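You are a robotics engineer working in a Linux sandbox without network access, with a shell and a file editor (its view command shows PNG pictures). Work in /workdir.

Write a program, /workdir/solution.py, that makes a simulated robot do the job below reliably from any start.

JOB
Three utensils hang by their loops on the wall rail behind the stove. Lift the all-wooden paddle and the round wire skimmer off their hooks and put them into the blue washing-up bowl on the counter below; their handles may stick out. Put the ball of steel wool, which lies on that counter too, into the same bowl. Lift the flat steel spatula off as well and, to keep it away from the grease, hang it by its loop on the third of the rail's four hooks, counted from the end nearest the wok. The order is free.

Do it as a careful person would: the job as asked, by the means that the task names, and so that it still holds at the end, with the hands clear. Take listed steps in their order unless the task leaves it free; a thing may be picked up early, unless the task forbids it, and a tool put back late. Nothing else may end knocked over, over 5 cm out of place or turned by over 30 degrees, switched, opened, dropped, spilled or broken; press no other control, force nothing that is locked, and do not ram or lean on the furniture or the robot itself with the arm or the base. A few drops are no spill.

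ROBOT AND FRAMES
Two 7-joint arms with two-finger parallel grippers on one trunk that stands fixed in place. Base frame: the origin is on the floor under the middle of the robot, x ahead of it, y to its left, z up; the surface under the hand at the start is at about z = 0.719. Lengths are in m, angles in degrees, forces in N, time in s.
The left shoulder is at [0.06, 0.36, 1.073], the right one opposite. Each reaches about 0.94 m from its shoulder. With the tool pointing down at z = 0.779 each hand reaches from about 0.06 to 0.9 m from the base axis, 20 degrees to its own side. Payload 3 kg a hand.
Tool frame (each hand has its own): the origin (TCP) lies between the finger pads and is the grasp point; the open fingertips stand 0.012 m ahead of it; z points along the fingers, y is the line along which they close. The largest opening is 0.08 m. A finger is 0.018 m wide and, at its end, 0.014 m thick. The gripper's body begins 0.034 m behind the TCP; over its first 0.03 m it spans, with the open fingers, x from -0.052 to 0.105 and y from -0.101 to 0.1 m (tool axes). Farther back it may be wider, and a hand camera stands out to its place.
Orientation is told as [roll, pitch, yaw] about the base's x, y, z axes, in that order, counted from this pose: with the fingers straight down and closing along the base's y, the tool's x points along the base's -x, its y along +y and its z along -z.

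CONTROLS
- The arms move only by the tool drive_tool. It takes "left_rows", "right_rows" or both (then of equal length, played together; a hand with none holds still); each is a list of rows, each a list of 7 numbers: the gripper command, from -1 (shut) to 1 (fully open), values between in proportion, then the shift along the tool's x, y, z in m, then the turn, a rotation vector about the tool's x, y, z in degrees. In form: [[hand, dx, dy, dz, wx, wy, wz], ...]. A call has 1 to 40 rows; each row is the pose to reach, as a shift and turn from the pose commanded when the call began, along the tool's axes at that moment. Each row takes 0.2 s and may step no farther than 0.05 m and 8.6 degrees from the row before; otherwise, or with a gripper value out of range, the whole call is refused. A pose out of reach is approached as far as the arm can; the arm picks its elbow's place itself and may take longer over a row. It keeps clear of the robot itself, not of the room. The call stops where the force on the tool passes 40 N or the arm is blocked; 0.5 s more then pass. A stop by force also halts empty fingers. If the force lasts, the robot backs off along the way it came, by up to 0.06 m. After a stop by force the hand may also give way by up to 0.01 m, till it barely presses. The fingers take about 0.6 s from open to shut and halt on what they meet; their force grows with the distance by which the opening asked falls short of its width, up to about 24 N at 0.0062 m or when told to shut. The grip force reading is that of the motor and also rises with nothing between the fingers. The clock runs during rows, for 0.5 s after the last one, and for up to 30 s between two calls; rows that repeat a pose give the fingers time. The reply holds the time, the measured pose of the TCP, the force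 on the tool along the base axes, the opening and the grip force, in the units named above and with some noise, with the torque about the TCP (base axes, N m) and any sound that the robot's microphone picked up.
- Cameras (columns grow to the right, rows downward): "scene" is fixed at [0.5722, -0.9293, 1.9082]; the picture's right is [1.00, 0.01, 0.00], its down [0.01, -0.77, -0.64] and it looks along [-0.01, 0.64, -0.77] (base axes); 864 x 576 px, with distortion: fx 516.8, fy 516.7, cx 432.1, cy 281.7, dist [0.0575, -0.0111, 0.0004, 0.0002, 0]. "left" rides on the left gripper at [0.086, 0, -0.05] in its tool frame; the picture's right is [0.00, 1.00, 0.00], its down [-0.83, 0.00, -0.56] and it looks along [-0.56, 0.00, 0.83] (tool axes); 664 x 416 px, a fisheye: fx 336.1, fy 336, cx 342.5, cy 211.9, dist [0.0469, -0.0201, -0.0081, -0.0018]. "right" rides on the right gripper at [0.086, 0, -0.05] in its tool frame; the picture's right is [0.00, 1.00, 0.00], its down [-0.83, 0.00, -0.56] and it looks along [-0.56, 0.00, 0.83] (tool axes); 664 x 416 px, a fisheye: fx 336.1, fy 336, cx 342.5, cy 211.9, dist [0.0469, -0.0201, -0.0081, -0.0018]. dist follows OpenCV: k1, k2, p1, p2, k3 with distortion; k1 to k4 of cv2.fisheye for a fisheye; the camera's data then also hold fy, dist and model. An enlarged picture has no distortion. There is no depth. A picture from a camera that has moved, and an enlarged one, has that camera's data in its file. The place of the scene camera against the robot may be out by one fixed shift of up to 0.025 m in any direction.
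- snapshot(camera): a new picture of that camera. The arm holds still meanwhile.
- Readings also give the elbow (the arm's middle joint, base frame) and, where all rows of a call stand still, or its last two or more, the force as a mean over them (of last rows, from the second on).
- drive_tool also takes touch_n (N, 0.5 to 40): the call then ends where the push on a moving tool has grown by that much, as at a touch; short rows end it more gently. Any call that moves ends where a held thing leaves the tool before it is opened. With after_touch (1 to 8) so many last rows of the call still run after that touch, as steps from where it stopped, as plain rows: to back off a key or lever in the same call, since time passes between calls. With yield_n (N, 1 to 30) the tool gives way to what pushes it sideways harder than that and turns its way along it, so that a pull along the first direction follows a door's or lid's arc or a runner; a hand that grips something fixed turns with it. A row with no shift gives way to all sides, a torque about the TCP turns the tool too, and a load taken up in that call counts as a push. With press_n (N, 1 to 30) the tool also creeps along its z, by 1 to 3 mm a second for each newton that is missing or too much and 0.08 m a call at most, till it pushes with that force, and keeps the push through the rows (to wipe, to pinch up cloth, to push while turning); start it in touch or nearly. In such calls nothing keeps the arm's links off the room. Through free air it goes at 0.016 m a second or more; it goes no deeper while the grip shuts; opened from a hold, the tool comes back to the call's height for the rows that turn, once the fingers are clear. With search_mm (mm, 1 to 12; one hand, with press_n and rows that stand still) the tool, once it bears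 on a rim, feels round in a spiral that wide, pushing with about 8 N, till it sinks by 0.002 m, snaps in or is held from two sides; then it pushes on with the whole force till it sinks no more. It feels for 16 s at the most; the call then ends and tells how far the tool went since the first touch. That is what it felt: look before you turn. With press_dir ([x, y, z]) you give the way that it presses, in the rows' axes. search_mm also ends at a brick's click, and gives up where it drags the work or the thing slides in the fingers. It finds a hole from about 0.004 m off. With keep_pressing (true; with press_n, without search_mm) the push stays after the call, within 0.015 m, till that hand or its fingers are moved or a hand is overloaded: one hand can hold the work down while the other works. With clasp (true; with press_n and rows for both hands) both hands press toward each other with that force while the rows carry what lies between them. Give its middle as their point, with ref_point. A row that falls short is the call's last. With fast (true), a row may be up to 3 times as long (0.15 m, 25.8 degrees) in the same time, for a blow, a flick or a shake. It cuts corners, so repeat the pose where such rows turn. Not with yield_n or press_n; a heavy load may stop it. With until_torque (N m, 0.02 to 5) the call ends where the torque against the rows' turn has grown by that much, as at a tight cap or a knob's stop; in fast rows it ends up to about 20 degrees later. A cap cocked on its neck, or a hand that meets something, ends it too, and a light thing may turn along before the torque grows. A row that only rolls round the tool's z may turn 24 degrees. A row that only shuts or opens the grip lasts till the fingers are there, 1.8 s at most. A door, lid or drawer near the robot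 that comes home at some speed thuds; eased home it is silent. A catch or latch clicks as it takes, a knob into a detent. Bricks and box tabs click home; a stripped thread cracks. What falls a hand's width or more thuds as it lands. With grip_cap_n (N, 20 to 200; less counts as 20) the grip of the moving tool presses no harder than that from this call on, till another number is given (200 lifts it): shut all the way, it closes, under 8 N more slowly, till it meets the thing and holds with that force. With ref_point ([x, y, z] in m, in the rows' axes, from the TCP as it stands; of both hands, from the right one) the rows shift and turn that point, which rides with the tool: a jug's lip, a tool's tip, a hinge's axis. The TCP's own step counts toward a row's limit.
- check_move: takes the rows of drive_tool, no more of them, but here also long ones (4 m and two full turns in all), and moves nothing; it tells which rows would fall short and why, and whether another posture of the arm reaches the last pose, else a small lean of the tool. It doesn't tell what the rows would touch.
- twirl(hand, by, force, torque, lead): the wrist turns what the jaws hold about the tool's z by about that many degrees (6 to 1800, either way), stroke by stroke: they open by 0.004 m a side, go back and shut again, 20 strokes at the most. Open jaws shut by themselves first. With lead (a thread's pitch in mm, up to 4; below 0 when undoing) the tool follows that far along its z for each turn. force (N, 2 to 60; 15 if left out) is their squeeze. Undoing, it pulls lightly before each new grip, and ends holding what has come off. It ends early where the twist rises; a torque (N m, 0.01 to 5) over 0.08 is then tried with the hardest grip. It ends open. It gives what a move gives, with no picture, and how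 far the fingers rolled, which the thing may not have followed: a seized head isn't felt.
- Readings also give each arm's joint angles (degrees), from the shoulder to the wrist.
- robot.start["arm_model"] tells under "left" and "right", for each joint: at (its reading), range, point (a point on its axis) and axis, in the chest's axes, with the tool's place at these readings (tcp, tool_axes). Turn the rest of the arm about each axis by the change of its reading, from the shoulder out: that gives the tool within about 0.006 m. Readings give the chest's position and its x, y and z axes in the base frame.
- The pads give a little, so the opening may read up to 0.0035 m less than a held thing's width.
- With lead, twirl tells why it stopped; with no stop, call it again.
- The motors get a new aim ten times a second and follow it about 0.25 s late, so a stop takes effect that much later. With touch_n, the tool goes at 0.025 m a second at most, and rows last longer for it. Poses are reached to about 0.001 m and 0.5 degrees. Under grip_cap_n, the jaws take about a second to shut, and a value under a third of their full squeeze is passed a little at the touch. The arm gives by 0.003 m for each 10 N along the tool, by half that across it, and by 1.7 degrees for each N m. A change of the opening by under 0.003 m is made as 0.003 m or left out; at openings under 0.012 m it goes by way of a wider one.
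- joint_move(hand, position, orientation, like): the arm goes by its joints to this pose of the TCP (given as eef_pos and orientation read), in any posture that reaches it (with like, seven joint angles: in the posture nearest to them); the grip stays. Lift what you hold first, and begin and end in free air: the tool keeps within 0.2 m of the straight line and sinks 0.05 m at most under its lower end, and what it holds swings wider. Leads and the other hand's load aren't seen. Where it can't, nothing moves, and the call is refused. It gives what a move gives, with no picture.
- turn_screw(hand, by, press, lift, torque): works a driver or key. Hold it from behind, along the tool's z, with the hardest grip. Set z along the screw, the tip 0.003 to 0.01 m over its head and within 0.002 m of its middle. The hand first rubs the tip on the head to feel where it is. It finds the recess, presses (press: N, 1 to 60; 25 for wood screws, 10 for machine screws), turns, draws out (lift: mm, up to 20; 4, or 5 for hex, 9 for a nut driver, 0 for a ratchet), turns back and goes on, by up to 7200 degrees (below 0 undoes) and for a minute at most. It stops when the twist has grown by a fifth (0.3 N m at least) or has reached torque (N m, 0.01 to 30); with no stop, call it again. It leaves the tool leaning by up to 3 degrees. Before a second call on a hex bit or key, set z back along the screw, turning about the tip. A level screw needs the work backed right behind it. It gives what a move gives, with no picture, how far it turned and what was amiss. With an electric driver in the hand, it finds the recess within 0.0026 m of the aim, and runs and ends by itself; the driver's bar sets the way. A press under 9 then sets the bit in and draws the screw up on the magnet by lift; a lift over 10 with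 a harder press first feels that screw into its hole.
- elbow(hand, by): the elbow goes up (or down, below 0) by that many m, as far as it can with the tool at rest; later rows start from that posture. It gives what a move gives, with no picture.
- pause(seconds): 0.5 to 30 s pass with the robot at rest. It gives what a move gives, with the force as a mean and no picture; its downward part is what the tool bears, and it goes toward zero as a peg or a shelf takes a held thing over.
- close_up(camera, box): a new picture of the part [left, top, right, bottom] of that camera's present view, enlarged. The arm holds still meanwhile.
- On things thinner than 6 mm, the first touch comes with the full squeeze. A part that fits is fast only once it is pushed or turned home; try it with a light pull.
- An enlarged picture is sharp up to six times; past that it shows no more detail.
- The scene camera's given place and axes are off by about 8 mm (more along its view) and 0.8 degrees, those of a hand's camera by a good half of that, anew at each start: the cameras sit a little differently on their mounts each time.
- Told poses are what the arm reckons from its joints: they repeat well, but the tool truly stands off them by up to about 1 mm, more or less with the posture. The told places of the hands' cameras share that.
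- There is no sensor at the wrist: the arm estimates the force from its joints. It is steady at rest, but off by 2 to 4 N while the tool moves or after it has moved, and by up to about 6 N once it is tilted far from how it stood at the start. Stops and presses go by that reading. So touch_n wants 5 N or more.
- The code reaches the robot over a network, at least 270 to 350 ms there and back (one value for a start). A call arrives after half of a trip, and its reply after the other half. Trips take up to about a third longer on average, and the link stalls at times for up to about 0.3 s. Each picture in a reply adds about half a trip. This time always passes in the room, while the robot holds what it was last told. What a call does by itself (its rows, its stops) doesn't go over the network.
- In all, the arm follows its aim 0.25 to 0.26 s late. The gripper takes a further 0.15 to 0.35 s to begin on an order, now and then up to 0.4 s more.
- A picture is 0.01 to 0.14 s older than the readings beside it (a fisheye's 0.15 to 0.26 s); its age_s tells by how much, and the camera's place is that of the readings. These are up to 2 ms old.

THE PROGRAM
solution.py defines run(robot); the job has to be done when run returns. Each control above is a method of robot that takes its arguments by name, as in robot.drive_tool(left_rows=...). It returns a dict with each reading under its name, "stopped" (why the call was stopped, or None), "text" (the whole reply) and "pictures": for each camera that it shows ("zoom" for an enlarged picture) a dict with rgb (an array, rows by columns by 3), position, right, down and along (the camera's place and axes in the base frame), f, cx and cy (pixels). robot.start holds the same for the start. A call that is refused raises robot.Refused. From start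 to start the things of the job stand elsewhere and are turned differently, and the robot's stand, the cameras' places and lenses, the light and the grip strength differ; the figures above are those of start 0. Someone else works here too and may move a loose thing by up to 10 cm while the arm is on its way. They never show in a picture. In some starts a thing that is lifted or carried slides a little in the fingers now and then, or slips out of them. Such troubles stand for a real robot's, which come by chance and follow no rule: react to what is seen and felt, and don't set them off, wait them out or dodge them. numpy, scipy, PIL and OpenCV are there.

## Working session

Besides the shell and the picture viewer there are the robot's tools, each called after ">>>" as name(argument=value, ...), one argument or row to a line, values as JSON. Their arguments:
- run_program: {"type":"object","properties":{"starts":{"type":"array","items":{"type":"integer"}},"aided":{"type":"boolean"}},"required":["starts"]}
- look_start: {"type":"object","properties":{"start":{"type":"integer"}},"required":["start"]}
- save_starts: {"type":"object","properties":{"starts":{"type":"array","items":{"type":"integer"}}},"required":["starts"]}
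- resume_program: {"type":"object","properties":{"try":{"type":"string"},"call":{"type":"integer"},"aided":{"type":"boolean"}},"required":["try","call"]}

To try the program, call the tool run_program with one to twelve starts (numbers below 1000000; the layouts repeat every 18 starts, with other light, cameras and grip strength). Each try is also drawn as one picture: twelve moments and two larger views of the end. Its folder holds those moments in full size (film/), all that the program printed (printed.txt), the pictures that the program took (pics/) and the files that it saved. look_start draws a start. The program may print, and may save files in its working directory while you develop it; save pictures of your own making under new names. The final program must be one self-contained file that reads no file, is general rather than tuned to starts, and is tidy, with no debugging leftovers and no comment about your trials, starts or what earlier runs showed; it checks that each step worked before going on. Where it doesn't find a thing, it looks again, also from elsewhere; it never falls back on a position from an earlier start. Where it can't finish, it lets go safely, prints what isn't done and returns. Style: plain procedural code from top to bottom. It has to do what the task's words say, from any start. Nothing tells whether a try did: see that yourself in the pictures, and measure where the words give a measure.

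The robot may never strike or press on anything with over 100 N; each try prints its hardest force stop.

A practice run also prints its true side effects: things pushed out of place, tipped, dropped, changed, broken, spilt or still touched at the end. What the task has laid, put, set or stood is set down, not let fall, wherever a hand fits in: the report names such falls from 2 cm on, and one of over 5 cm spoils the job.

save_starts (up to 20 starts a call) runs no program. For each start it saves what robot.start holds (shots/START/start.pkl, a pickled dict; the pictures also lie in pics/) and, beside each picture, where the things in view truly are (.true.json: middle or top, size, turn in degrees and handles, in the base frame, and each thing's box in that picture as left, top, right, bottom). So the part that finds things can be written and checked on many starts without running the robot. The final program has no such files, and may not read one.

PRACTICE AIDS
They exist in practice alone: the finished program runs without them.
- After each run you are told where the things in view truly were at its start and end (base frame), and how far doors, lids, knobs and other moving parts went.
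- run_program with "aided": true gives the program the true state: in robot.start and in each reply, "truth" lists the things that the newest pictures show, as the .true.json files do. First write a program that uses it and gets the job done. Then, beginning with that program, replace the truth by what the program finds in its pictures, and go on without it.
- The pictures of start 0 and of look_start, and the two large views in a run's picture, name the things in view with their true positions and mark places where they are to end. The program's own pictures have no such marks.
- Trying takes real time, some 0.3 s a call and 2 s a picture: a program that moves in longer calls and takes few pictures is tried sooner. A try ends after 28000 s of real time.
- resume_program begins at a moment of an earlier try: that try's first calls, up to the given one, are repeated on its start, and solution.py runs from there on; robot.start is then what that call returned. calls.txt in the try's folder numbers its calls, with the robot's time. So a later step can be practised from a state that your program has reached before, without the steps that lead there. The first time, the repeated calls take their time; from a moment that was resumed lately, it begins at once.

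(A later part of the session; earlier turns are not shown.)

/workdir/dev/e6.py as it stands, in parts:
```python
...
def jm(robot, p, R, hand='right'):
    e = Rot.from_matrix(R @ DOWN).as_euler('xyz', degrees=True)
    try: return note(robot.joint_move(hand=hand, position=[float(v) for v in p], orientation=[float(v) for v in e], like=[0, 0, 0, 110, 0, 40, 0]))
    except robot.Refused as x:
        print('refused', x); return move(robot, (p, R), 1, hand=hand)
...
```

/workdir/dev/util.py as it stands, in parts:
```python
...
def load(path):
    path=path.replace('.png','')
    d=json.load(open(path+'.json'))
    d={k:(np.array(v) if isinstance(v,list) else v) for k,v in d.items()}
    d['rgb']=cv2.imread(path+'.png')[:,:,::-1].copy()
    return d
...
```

View /workdir/pics/a.png

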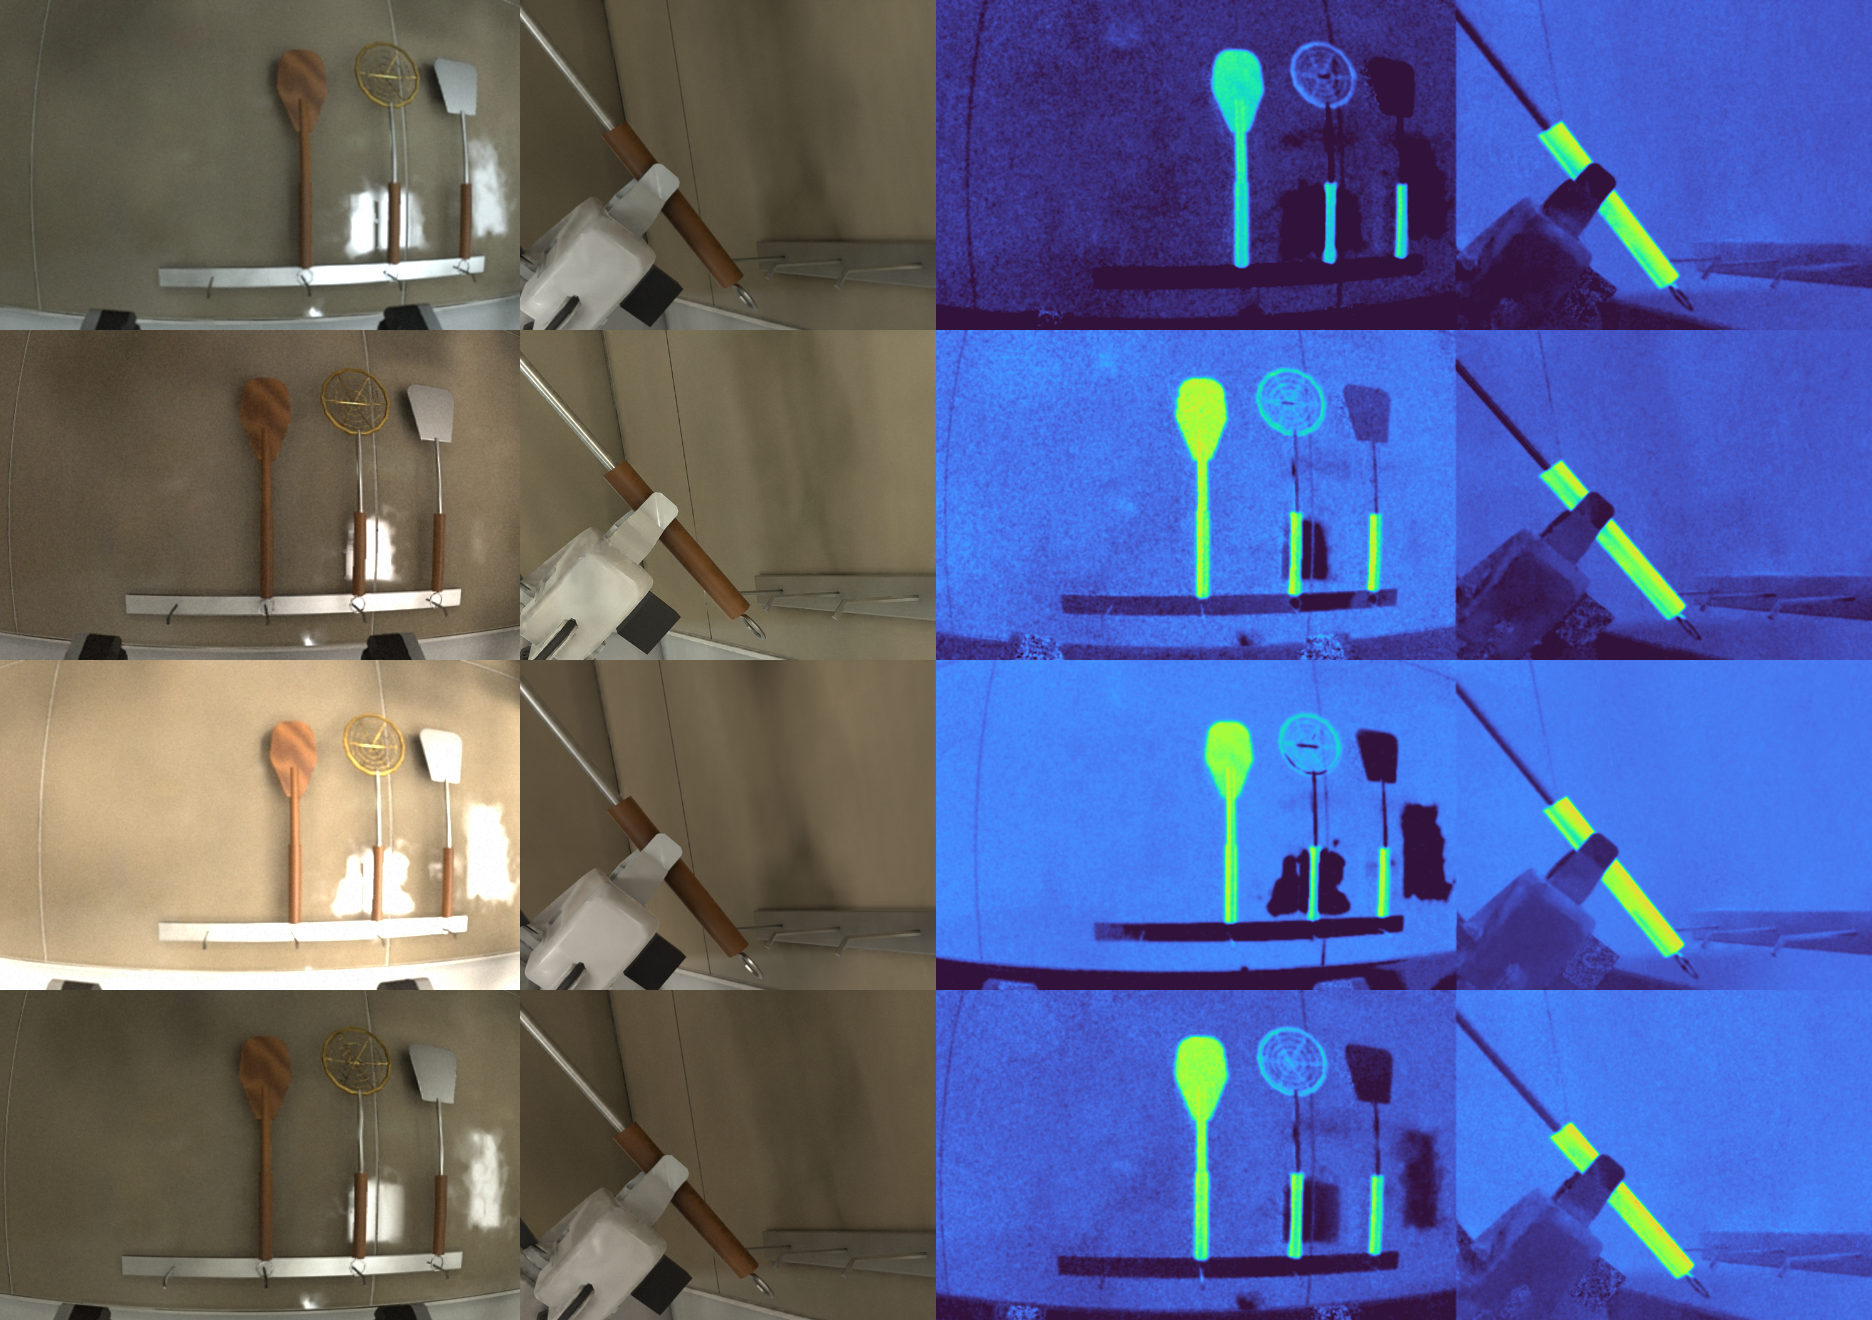

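```bash
cd /workdir/dev; cat > vision.py <<'EOF'
import cv2
import numpy as np
from scipy.optimize import least_squares
from scipy.spatial.transform import Rotation

UP = np.array([0.0, 0.0, 1.0])
COUNTER_Z = 0.719
HANDLE_RADIUS, HANDLE_LENGTH = 0.0093, 0.116
LOOP_OVER_HANDLE = 0.014
mount = {"left": np.zeros(6), "right": np.zeros(6), "scene": np.zeros(6)}


def unit(v):
    return v / np.linalg.norm(v, axis=-1, keepdims=True)


def turn(axis, degrees):
    return Rotation.from_rotvec(np.asarray(axis) * degrees, degrees=True).as_matrix()


def camera_pose(pic, error=None):
    error = mount[pic["camera"]] if error is None else error
    axes = np.array([pic["right"], pic["down"], pic["along"]])
    return pic["position"] + error[:3] @ axes, Rotation.from_rotvec(error[3:]).as_matrix() @ axes


def project(pic, points):
    eye, axes = camera_pose(pic)
    x, y, z = np.moveaxis((points - eye) @ axes.T, -1, 0)
    if pic.get("model") == "fisheye":
        r = np.hypot(x, y) + 1e-12
        angle = np.minimum(np.arctan2(r, z), 1.3)
        scale = angle * np.polyval([*pic["dist"][::-1], 1], angle ** 2) / r
    else:
        scale = 1 / np.maximum(z, 1e-6)
    return np.stack([pic["cx"] + pic["f"] * x * scale, pic["cy"] + pic.get("fy", pic["f"]) * y * scale], -1)


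def sample(pic, image, points):
    uv = project(pic, points).clip(-9, 9999).astype(np.float32)
    flat = uv.reshape(-1, uv.shape[-2], 2)
    values = cv2.remap(image, flat, None, cv2.INTER_LINEAR, borderValue=(np.nan,) * 3)
    return values.reshape(uv.shape[:-1] + image.shape[2:])


def grid(origin, across, along, us, vs):
    return origin + us[None, :, None] * across + vs[:, None, None] * along


def colours(pic, blur=0.8):
    return cv2.GaussianBlur(pic["rgb"].astype(np.float32), (0, 0), blur)


def tint(pic, a, b):
    rgb = colours(pic)
    return (rgb[..., a] - rgb[..., b]) / (rgb.sum(2) + 20)


def wood(pic):
    if "wood" not in pic:
        red = tint(pic, 0, 1)
        pic["wood"] = np.clip((red - np.median(red) - 0.015) / 0.07, 0, 1)
    return pic["wood"]


def find_edges(pic, mask, points, outward, reach):
    steps = np.linspace(-reach, reach, 49)
    line = points[:, None] + steps[None, :, None] * outward[:, None]
    pixel = 1e-3 / np.linalg.norm(project(pic, points + 1e-3 * outward) - project(pic, points), axis=-1).clip(1e-3)
    inside = sample(pic, mask, line)
    gain = np.cumsum(np.nan_to_num(inside) - 0.5, axis=1)
    rough = steps[gain.argmax(1)]
    fine = np.linspace(-3.5, 3.5, 29)
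    line = points[:, None] + (rough[:, None] + fine * pixel[:, None])[..., None] * outward[:, None]
    inside = sample(pic, mask, line)
    good = (inside[:, 0] - inside[:, -1] > 0.4) & (np.abs(rough) < 0.97 * reach)
    rgb = np.nan_to_num(sample(pic, colours(pic, 0.5), line))
    change = np.linalg.norm(np.diff(rgb, axis=1), axis=2)
    change = np.maximum(change - 0.5 * change.max(1, keepdims=True), 0) + 1e-9
    offset = rough + pixel * (change @ (fine[1:] + fine[:-1]) / 2) / change.sum(1)
    return points + offset[:, None] * outward, good


def wooden_bars(pic):
    eye = camera_pose(pic)[0]
    plane = grid(eye + [0.5, 0, 0], np.array([0, 1, 0]), -UP, np.arange(-0.6, 0.6, 0.002), np.arange(-0.4, 0.3, 0.002))
    mask = (sample(pic, wood(pic), plane) > 0.5).astype(np.uint8)
    mask = cv2.morphologyEx(mask, cv2.MORPH_OPEN, np.ones((35, 3), np.uint8))
    count, labels, stats, _ = cv2.connectedComponentsWithStats(mask)
    tops = []
    for k in range(1, count):
        row = stats[k, cv2.CC_STAT_TOP]
        columns = np.nonzero(labels[row + 10] == k)[0]
        if 3 <= len(columns) <= 25 and row > 0:
            tops.append((stats[k, cv2.CC_STAT_AREA], plane[row, columns].mean(0)))
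    tops = [top for _, top in sorted(tops, key=lambda t: -t[0])[:3]]
    return eye, [unit(top - eye) for top in sorted(tops, key=lambda t: -t[1])]


def meet(eyes, rays):
    across = [np.eye(3) - np.outer(ray, ray) for ray in rays]
    point = np.linalg.solve(sum(across), sum(m @ eye for m, eye in zip(across, eyes)))
    return point, max(np.linalg.norm(m @ (point - eye)) for m, eye in zip(across, eyes))


def handle_edges(pic, top, axis, reach):
    eye = camera_pose(pic)[0]
    side = unit(np.cross(axis, top - eye))
    back = np.cross(side, axis)
    back *= np.sign(back @ (top - eye))
    depth = np.tile(np.linspace(0.01, HANDLE_LENGTH - 0.01, 20), 2)
    outward = np.repeat([side, -side], 20, axis=0)
    offset = outward * HANDLE_RADIUS
    tangent = np.tile(axis, (40, 1))
    arc = np.radians(np.linspace(-45, 45, 8))[:, None]
    rim = back * np.sign((eye - top) @ axis)
    depth = np.r_[depth, np.zeros(8)]
    offset = np.r_[offset, HANDLE_RADIUS * (np.cos(arc) * rim + np.sin(arc) * side)]
    tangent = np.r_[tangent, np.cos(arc) * side - np.sin(arc) * rim]
    outward = np.r_[outward, np.tile(unit(np.cross(side, top - eye)) * np.sign(np.cross(side, top - eye) @ axis), (8, 1))]
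    found, good = find_edges(pic, wood(pic), top - depth[:, None] * axis + offset, outward, reach)
    normal = unit(np.cross(tangent, found - eye))
    return depth[good], offset[good], normal[good]


def robust(r):
    return r / (1 + r * r / 4) ** 0.35


def fit_handles(pics, tops):
    cameras = ["right", "left"]
    tops, leans, shifts = np.array(tops), np.zeros((len(tops), 2)), np.zeros((len(pics), 3))
    count = len(tops)
    for reach in (0.012, 0.006, 0.003):
        seen = []
        for v, pic in enumerate(pics):
            axes = camera_pose(pic)[1]
            parts = [handle_edges(pic, top, unit(np.r_[lean, 1]), reach) for top, lean in zip(tops, leans)]
            which = np.concatenate([np.full(len(part[0]), h) for h, part in enumerate(parts)])
            depth, offset, normal = (np.concatenate(column) for column in zip(*parts))
            noise = 0.0002 + 0.6 * np.linalg.norm(tops[which] - pic["position"], axis=1) / pic["f"]
            seen.append((which, depth, offset, normal @ axes.T, noise))

        def split(x):
            a, b, c, d = np.split(x, [12, 12 + 3 * count, 12 + 5 * count])
            return a.reshape(2, 6), b.reshape(-1, 3), c.reshape(-1, 2), d.reshape(-1, 3)

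        def misfit(x):
            errors, tops, leans, shifts = split(x)
            ups = np.c_[leans, np.ones(count)]
            out = [(errors / np.repeat([0.003, 0.005], 3)).ravel(), leans.ravel() / 0.01, shifts.ravel() / 0.0003]
            for pic, shift, (which, depth, offset, normal, noise) in zip(pics, shifts, seen):
                eye, axes = camera_pose(pic, errors[cameras.index(pic["camera"])])
                points = tops[which] - depth[:, None] * ups[which] + offset - eye - shift
                out.append(0.5 * robust((points * (normal @ axes)).sum(1) / noise))
            return np.concatenate(out)

        guess = np.r_[mount["right"], mount["left"], tops.ravel(), leans.ravel(), shifts.ravel()]
        fit = least_squares(misfit, guess, x_scale=1e-3, max_nfev=15)
        (mount["right"], mount["left"]), tops, leans, shifts = split(fit.x)
    return tops, leans, shifts, [np.bincount(s[0], minlength=count) for s in seen], np.sqrt(np.mean(fit.fun ** 2))
EOF
cat > t1.py <<'EOF'
import pickle,sys,time,glob
import vision as V
from vision import *
np.set_printoptions(precision=1,suppress=True,linewidth=200)
def loadrun(d):
    st,SH=pickle.load(open(d+'/shots.pkl','rb'))
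    for s in SH: s[1]['camera']='left' if s[0].startswith('left') else 'right'
    for c,p in st['pictures'].items(): p['camera']=c
    return st,SH
def T(st,n):
    for o in st['truth']:
        if n in o['name']: return o
if __name__=='__main__':
  cal={}
  for d in ['../runs/007_start1']+sorted(glob.glob('../runs/008_start*')):
    st,SH=loadrun(d); mount['left']=np.zeros(6); mount['right']=np.zeros(6)
    g=lambda t:[s[1] for s in SH if s[0]==t]
    t0=time.time()
    bars=[wooden_bars(p) for p in g('survey')]
    pts=[meet([b[0] for b in bars],[b[1][k] for b in bars]) for k in range(3)]
    c=np.array(T(st,'paddle')['centre']); true=np.array([[c[0],c[1]+0.13*k,1.363] for k in (2,1,0)])
    tops,leans,shifts,n,rms=fit_handles(g('survey')+g('fine')+g('leftzoom0'),[p[0] for p in pts])
    print(d[8:],'coarse',(np.array([p[0] for p in pts])-true).mean(0)*1e3,round(max(p[1] for p in pts)*1e3,1),'fine',((tops-true)*1e3).ravel(),'lean',np.degrees(leans).ravel(),'cam',mount['right'][:3]*1e3,np.degrees(mount['right'][3:]),'n',np.sum(n,0),'rms %.2f sh %.1f t %.1f'%(rms,abs(shifts).max()*1e3,time.time()-t0))
    cal[d]=(dict(mount),tops,leans)
  pickle.dump(cal,open('cal.pkl','wb'))
EOF
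python3 t1.py
```

```text
007_start1 coarse [ 1.3 -4.2 -2. ] 1.6 fine [ 0.1  1.4 -1.4 -0.8  0.6 -1.9 -0.9 -0.5 -2.7] lean [ 0.  -0.2  0.6 -0.1 -0.1 -0. ] cam [ 3.  -0.2 -2.8] [-0.2 -0.   0.4] n [283 334 336] rms 0.41 sh 0.2 t 0.9
008_start12 coarse [-6.2 -3.5 -8.3] 2.6 fine [-1.   2.  -3.1 -1.7  0.7 -3.4 -1.5 -0.7 -3.3] lean [0.1 0.1 0.7 0.  0.2 0. ] cam [ 1.4 -1.   5.5] [ 0.4 -0.3 -0.4] n [274 289 332] rms 0.49 sh 0.3 t 0.9
008_start15 coarse [-6.1 -0.5 -4.1] 1.3 fine [-1.7  0.4 -1.8 -1.9  0.3 -2.3 -1.1 -0.1 -2.4] lean [ 0.1 -0.1  0.7 -0.1  0.2 -0.1] cam [0.2 0.5 3.4] [ 0.1 -0.  -0.2] n [287 334 333] rms 0.38 sh 0.2 t 0.9
008_start17 coarse [-2.3 -4.8 -5.5] 1.0 fine [-1.6  1.2 -2.  -2.6  0.5 -2.7 -1.7 -0.3 -2.8] lean [ 0.1  0.   0.4 -0.1 -0.1 -0.2] cam [ 2.1  3.5 -1.1] [-0.1 -0.3  0.4] n [287 321 335] rms 0.39 sh 0.4 t 0.9
008_start3 coarse [-3.2  1.6 -3.4] 2.0 fine [-1.8  3.6 -0.2 -2.3  2.8 -0.2 -1.9  1.3 -0.3] lean [ 0.1  0.1  0.7  0.   0.2 -0. ] cam [ 0.4  3.5 -0.8] [-0.3  0.1  0.2] n [276 313 332] rms 0.51 sh 0.6 t 1.1
008_start5 coarse [11.1 -8.2  0.3] 0.1 fine [ 0.3 -0.2 -0.3 -0.5 -0.6 -0.5 -0.  -1.1 -0.8] lean [-0.   0.   0.5  0.   0.  -0.1] cam [  3.4  -1.3 -11.5] [-0.  -0.4  0.2] n [278 303 326] rms 0.45 sh 0.4 t 0.7
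008_start6 coarse [ 3.8  5.6 -6.3] 2.8 fine [-1.3  1.5 -3.6 -2.7  0.2 -3.6 -2.5 -1.3 -3.8] lean [-0.1  0.1  0.4  0.3 -0.1  0. ] cam [-4.6 -0.8 -6.4] [ 0.1  0.1 -0.5] n [271 301 334] rms 0.38 sh 0.4 t 0.6
008_start7 coarse [-3.6 -2.9 -5.2] 1.9 fine [ 0.2  1.5 -2.6 -0.5  1.  -2.8  0.3  0.4 -2.7] lean [ 0.1  0.1  0.3  0.  -0.   0.1] cam [0.9 0.9 4.1] [ 0.1 -0.4 -0.3] n [287 323 328] rms 0.42 sh 0.2 t 1.0
008_start9 coarse [ 4.7  0.6 -6.9] 0.6 fine [-0.4  0.4 -1.8 -0.4  0.9 -1.9  0.6  0.7 -1.5] lean [-0.   0.   0.3  0.2 -0.2  0.1] cam [ 1.   0.7 -4.4] [ 0.4  0.1 -0.1] n [283 332 334] rms 0.37 sh 0.2 t 0.8
```

```bash
cd /workdir; ls; ls dev runs; cat dev/lib.py; cat dev/e6.py
```

```text
dev
pics
runs
shots
solution.py
start0
dev:
cal.pkl
e1.py
e2.py
e3.py
e4.py
e5.py
e6.py
kin.py
lib.py
sheet.py
showshots.py
t1.py
util.py
vision.py

runs:
002_start0
003_start0
004_start2
005_start2
006_start0
007_start1
008_start12
008_start15
008_start17
008_start3
008_start5
008_start6
008_start7
008_start9
import numpy as np, cv2, pickle
from scipy.spatial.transform import Rotation as Rot
DOWN = np.diag([-1.0, 1.0, -1.0])
def ori(roll=0, pitch=0, yaw=0):
    return Rot.from_euler('xyz', [roll, pitch, yaw], degrees=True).as_matrix() @ DOWN
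S = {}
def note(r):
    if 'right_eef_pos' in r: S['r'] = r
    return r
def pose(hand='right'):
    r = S['r']
    return np.array(r[hand + '_eef_pos'], float), ori(*r[hand + '_orientation'])
def move(robot, way, grip, hand='right', step=0.045, turn=8.0, hold=0, **kw):
    if isinstance(way, tuple): way = [way]
    p, R = pose(hand)
    pts = []
    for q, Q in way:
        q = np.array(q, float)
        rv = Rot.from_matrix(R.T @ Q).as_rotvec()
        n = max(1, int(np.ceil(max(np.linalg.norm(q - p) / step, np.degrees(np.linalg.norm(rv)) / turn))))
        for i in range(1, n + 1):
            pts.append((p + (q - p) * i / n, R @ Rot.from_rotvec(rv * i / n).as_matrix()))
        p, R = q, Q
    pts += [pts[-1]] * hold
    while pts:
        p, R = pose(hand)
        part, pts = pts[:40], pts[40:]
        rows = [[grip, *(R.T @ (q - p)), *Rot.from_matrix(R.T @ Q).as_rotvec(degrees=True)] for q, Q in part]
        r = note(robot.drive_tool(**{hand + '_rows': [[float(v) for v in row] for row in rows]}, **kw))
        if r['stopped']: break
    return r
def show(tag, hand='right'):
    r = S['r']
    print(tag, 't', r['t'], r[hand+'_eef_pos'], r[hand+'_orientation'], 'F', r[hand+'_ft_force'], 'T', r[hand+'_torque'], 'gap', r[hand+'_finger_gap'], r[hand+'_finger_force'], 'q', r[hand+'_joint angles'], 'stop', r['stopped'])
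def project(pic, P):
    P = np.atleast_2d(P) - pic['position']
    x, y, z = P @ pic['right'], P @ pic['down'], P @ pic['along']
    fy = pic.get('fy', pic['f'])
    if pic.get('model') == 'fisheye':
        r = np.hypot(x, y) + 1e-12
        th = np.arctan2(r, z); k = pic['dist']
        d = th * (1 + k[0]*th**2 + k[1]*th**4 + k[2]*th**6 + k[3]*th**8) / r
        return np.stack([pic['cx'] + pic['f']*x*d, pic['cy'] + fy*y*d], -1)
    x, y = x / z, y / z
    if pic.get('model') == 'radial':
        k = pic['dist']; r2 = x*x + y*y
        g = 1 + k[0]*r2 + k[1]*r2**2 + k[4]*r2**3
        x, y = x*g + 2*k[2]*x*y + k[3]*(r2 + 2*x*x), y*g + k[2]*(r2 + 2*y*y) + 2*k[3]*x*y
    return np.stack([pic['cx'] + pic['f']*x, pic['cy'] + fy*y], -1)
def rays(pic, uv):
    uv = np.atleast_2d(np.array(uv, float))
    fy = pic.get('fy', pic['f'])
    x, y = (uv[:, 0] - pic['cx']) / pic['f'], (uv[:, 1] - pic['cy']) / fy
    if pic.get('model') == 'fisheye':
        rd = np.hypot(x, y) + 1e-12; th = rd.copy(); k = pic['dist']
        for _ in range(12): th = rd / (1 + k[0]*th**2 + k[1]*th**4 + k[2]*th**6 + k[3]*th**8)
        d = np.stack([x/rd*np.sin(th), y/rd*np.sin(th), np.cos(th)], -1)
    else:
        if pic.get('model') == 'radial':
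            u = cv2.undistortPoints(np.stack([x, y], -1)[:, None], np.eye(3), np.array(pic['dist'], float))[:, 0]
            x, y = u[:, 0], u[:, 1]
        d = np.stack([x, y, np.ones_like(x)], -1)
    d = d @ np.array([pic['right'], pic['down'], pic['along']])
    return d / np.linalg.norm(d, axis=1, keepdims=True)
def zoom(robot, cam, pic, P, half):
    u, v = project(pic, P)[0]
    h, w = pic['rgb'].shape[:2]
    hw = half * w / h
    l = int(np.clip(u - hw, 0, w - 2*hw)); t = int(np.clip(v - half, 0, h - 2*half))
    return robot.close_up(camera=cam, box=[l, t, int(l + 2*hw), int(t + 2*half)])['pictures']['zoom']
def truth(r, name):
    for o in r['truth'] if isinstance(r['truth'], list) else r['truth']['things']:
        if name in o['name']: return o
import sys
def tr(name, tag=''):
    o = truth(S['r'], name)
    if o:
        p, R = pose()
        print('     ', tag, name, o['centre'], 'yaw', o['yaw'], 'tilt', o['tilt'], 'in hand', (R.T @ (np.array(o['centre']) - p)).round(4))
    else: print('     ', tag, name, 'unseen')
def grip(robot, g, n=2):
    return note(robot.drive_tool(right_rows=[[g, 0, 0, 0, 0, 0, 0]] * n))
SH = []
def snap(robot, cam='right', tag=''):
    r = robot.snapshot(camera=cam)
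    SH.append((tag, r['pictures'][cam], S['r']['right_eef_pos'], S['r']['right_orientation'], r['truth']))
    return r['pictures'][cam]
def zm(robot, cam, pic, P, half, tag):
    z = zoom(robot, cam, pic, P, half); SH.append((tag, z, S['r']['right_eef_pos'], S['r']['right_orientation'], None))
def jm(robot, p, R, hand='right'):
    e = Rot.from_matrix(R @ DOWN).as_euler('xyz', degrees=True)
    try: return note(robot.joint_move(hand=hand, position=[float(v) for v in p], orientation=[float(v) for v in e], like=[0, 0, 0, 110, 0, 40, 0]))
    except robot.Refused as x:
        print('refused', x); return move(robot, (p, R), 1, hand=hand)
def ry(a): return Rot.from_euler('y', a, degrees=True).as_matrix()
PATH = [(0, 0.0047, 0), (-0.015, 0.0053, 15), (-0.0243, 0.0062, 26), (-0.032, 0.0158, 36), (-0.042, 0.029, 36)]
def way(ring, d, R, path):
    return [(ring + [dx, 0, dz] + ry(t) @ [0, 0, -d], ry(t) @ R) for dx, dz, t in path]
def settle(robot, p, R, g):
    move(robot, (p, R), g, hold=1)
def take(robot, name, ring, d, pitch, yaw):
    R = ori(0, pitch, yaw)
    g = ring - [0, 0, d]
    jm(robot, g - [0.17, 0, 0.0], ori(0, -60, yaw)); snap(robot, tag='far ' + name)
    move(robot, (g - 0.06 * R[:, 2], R), 0.5); show('pre'); snap(robot, tag='pre ' + name)
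    move(robot, (g, R), 0.5, step=0.02); settle(robot, g, R, 0.5); show('at')
    grip(robot, -1); snap(robot, tag='held ' + name); tr(name)
    for w in way(ring, d, R, PATH):
        r = move(robot, w, -1, step=0.004, turn=3, touch_n=6)
        p, Q = pose()
        if r['stopped']: print('   ring', (p + Q @ R.T @ [0, 0, d] - ring).round(4), r['right_ft_force'], r['stopped'] and r['stopped'][:160])
        if r['stopped']: tr(name); raise SystemError
    show('off'); tr(name)
    return g, R
def job(robot):
    T = robot.start
    h3 = np.array(truth(T, 'peg')['top']) if truth(T, 'peg') else np.array(truth(T, 'paddle')['centre']) + [0, 0, 0.161]
    s = np.array(truth(T, 'scourer')['centre'])
    R = ori(0, -75, -50); C = h3 + [-0.22, 0.56, -0.02]
    move(robot, [([0.45, 0.2, 1.45], ori(0, -35, -25)), (C - R @ [0.086, 0, -0.05], R)], 1, hand='left'); show('left', 'left')
    L = snap(robot, 'left', 'left0'); zm(robot, 'left', L, h3 + [-0.03, 0, -0.03], 50, 'leftzoom0')
    for y in (-0.20, -0.45):
        jm(robot, [0.50, y, 1.31], ori(0, -58, 0)); show('survey'); snap(robot, tag='survey')
    mid = h3 + [0, 0.13, -0.03]
    for off, o, spin in (((-0.22, -0.16, -0.05), (0, -62, 30), 0), ((-0.20, 0, -0.13), (0, -78, 0), 0), ((-0.22, 0.0, 0.09), (0, -35, 0), 0), ((-0.22, 0.13, -0.05), (0, -62, -20), 0)):
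        R = ori(*o); a = R @ [-0.56, 0, 0.83]; R = Rot.from_rotvec(a * np.radians(spin)).as_matrix() @ R
        jm(robot, mid + off - R @ [0.086, 0, -0.05], R); show('fine'); snap(robot, tag='fine')
    jm(robot, [0.36, -0.27, 1.08], ori(0, 10, 0)); show('over'); snap(robot, tag='counter'); grip(robot, 1, 1)
    s = np.array(truth(S['r'], 'scourer')['centre']) if truth(S['r'], 'scourer') else s
    for attempt in range(4):
        s = np.array(truth(S['r'], 'scourer')['centre'])
        jm(robot, [s[0] + 0.02, s[1], 0.96], ori(0, 10, 0)); show('above'); snap(robot, tag='above'); grip(robot, 1, 1); tr('scourer')
        s = np.array(truth(S['r'], 'scourer')['centre'])
        g = np.array([s[0] - 0.003, s[1], 0.742])
        near = s[1] > h3[1] + 0.205 - 0.12 and h3[0] - 0.479 - s[0] < 0.08
        for tilt in ((-30, -20, -10, 0, 10) if near else (0, 10)):
            R = ori(0, tilt, 0); p, Q = pose()
            c = robot.check_move(right_rows=[[1, *map(float, Q.T @ (q - p)), *map(float, Rot.from_matrix(Q.T @ R).as_rotvec(degrees=True))] for q in (g - 0.08 * R[:, 2], g)])
            print(tilt, c['text'])
            if 'short' not in c['text']: break
        move(robot, (g - 0.08 * R[:, 2], R), 1); show('pre'); snap(robot, tag='prewool'); tr('scourer')
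        move(robot, (g, R), 1, step=0.015, touch_n=8); show('at'); tr('scourer')
        grip(robot, -1); tr('scourer')
        move(robot, [(g - 0.08 * R[:, 2], R), ([g[0], g[1], 0.95], ori(0, 0, 0))], -1); show('up'); tr('scourer')
        if S['r']['right_finger_gap'] > 0.01: break
        grip(robot, 1); snap(robot, tag='again')
    def bowl(tag):
        snap(robot, tag=tag); grip(robot, -1, 1)
        b = truth(S['r'], 'bowl'); print('   bowl', b['centre'], b['yaw'])
        yaw = (b['yaw'] + 45) % 90 - 45
        ax = np.array([np.cos(np.radians(yaw)), np.sin(np.radians(yaw)), 0])
        return np.array(b['centre']), yaw, 0.1375 if abs((b['yaw'] - yaw + 90) % 180 - 90) < 10 else 0.1175, ax, np.array([-ax[1], ax[0], 0])
    bc = np.array(truth(T, 'bowl')['centre'])
    move(robot, [([0.42, -0.33, 0.98], ori(0, 0, 0)), ([bc[0], bc[1], 1.1], ori(0, 15, 0))], -1); tr('scourer')
    bc, yaw, half, ax, side = bowl('bowl wool')
    q = np.array([*(bc + 0.035 * ax)[:2], 0.74]); R = ori(0, tilt / 2.5, yaw)
    move(robot, [([q[0], q[1], 0.97], R), (q + [0, 0, 0.05], R)], -1); tr('scourer')
    move(robot, (q, R), -1, step=0.005, touch_n=5); show('in'); tr('scourer')
    grip(robot, 1); tr('scourer')
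    move(robot, ([q[0], q[1], 1.05], R), 1); snap(robot, tag='laid wool'); tr('scourer')
    for name, k, L_, sg in (('paddle', 0, 0.322, -1), ('skimmer', 1, 0.346, 1)):
        ring = h3 + [0, 0.13 * k, -0.005]; d = 0.088
        g, R = take(robot, name, ring, d, -80, 0)
        move(robot, [(g + [-0.15, 0, 0.0], ori(0, -40, 0)), ([bc[0] + 0.03, bc[1], 1.15], ori(0, 0, 0))], -1); show('look'); tr(name)
        bc, yaw, half, ax, side = bowl('bowl ' + name)
        al = np.degrees(np.arctan2(0.146, 2 * half + 0.025 - 0.01))
        Rp = Rot.from_euler('yz', [90 - al, yaw - 3 * sg], degrees=True).as_matrix()
        tip = np.array([*(bc - ax * (half - 0.008) + sg * 0.048 * side)[:2], 0.726 + 0.008])
        q = tip + Rp @ [0, 0, L_ - d]
        move(robot, [(q + [0, 0, 0.17], Rp @ R), (q + [0, 0, 0.03], Rp @ R)], -1); tr(name)
        move(robot, (q, Rp @ R), -1, step=0.005, touch_n=6); show('in'); tr(name)
        grip(robot, 0.0); tr(name)
        move(robot, [(q + [0, 0, 0.1], Rp @ R), ([bc[0] + 0.03, bc[1], 1.12], ori(0, 15, 0))], 0.0); snap(robot, tag='laid ' + name); tr(name); tr('bowl')
    ring = h3 + [0, 0.26, -0.005]; d = 0.10
    g, R = take(robot, 'spatula', ring, d, -80, 9)
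    ring = ring - [0, 0.26, 0]
    W = way(ring, d, R, PATH)
    p, Q = pose()
    move(robot, [(p + [-0.03, 0, 0], Q), (W[-1][0] + [-0.03, 0, 0], Q), W[-1]], -1); settle(robot, *W[-1], -1); show('front'); snap(robot, tag='front'); 
    L = snap(robot, 'left', 'left1'); zm(robot, 'left', L, h3 + [-0.03, 0, -0.03], 50, 'leftzoom1'); grip(robot, -1, 1); tr('spatula')
    for w in W[-2::-1]:
        r = move(robot, w, -1, step=0.004, turn=3, touch_n=6)
        p, Q = pose()
        if r['stopped']: print('   ring', (p + Q @ R.T @ [0, 0, d] - ring).round(4), r['right_ft_force'], r['stopped'] and r['stopped'][:160])
        if r['stopped']: tr('spatula'); raise SystemError
    g = ring - [0, 0, d]
    move(robot, (g + [0, 0, -0.008], R), -1, step=0.002, touch_n=5); show('down'); tr('spatula')
    grip(robot, 0.5); tr('spatula')
    move(robot, [(g - 0.05 * R[:, 2], R), (g - [0.16, 0, 0], ori(0, -60, 9))], 0.5); show('end'); snap(robot, tag='end'); tr('spatula')
    L = snap(robot, 'left', 'left2'); zm(robot, 'left', L, h3 + [-0.03, 0, -0.03], 50, 'leftzoom2')
def run(robot):
    note(robot.start); sys.stdout = open('log.txt', 'w', buffering=1)
    try: job(robot)
    except SystemError: print('ABORT')
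    finally: pickle.dump((robot.start, SH), open('shots.pkl', 'wb')); sys.stdout = sys.__stdout__
```

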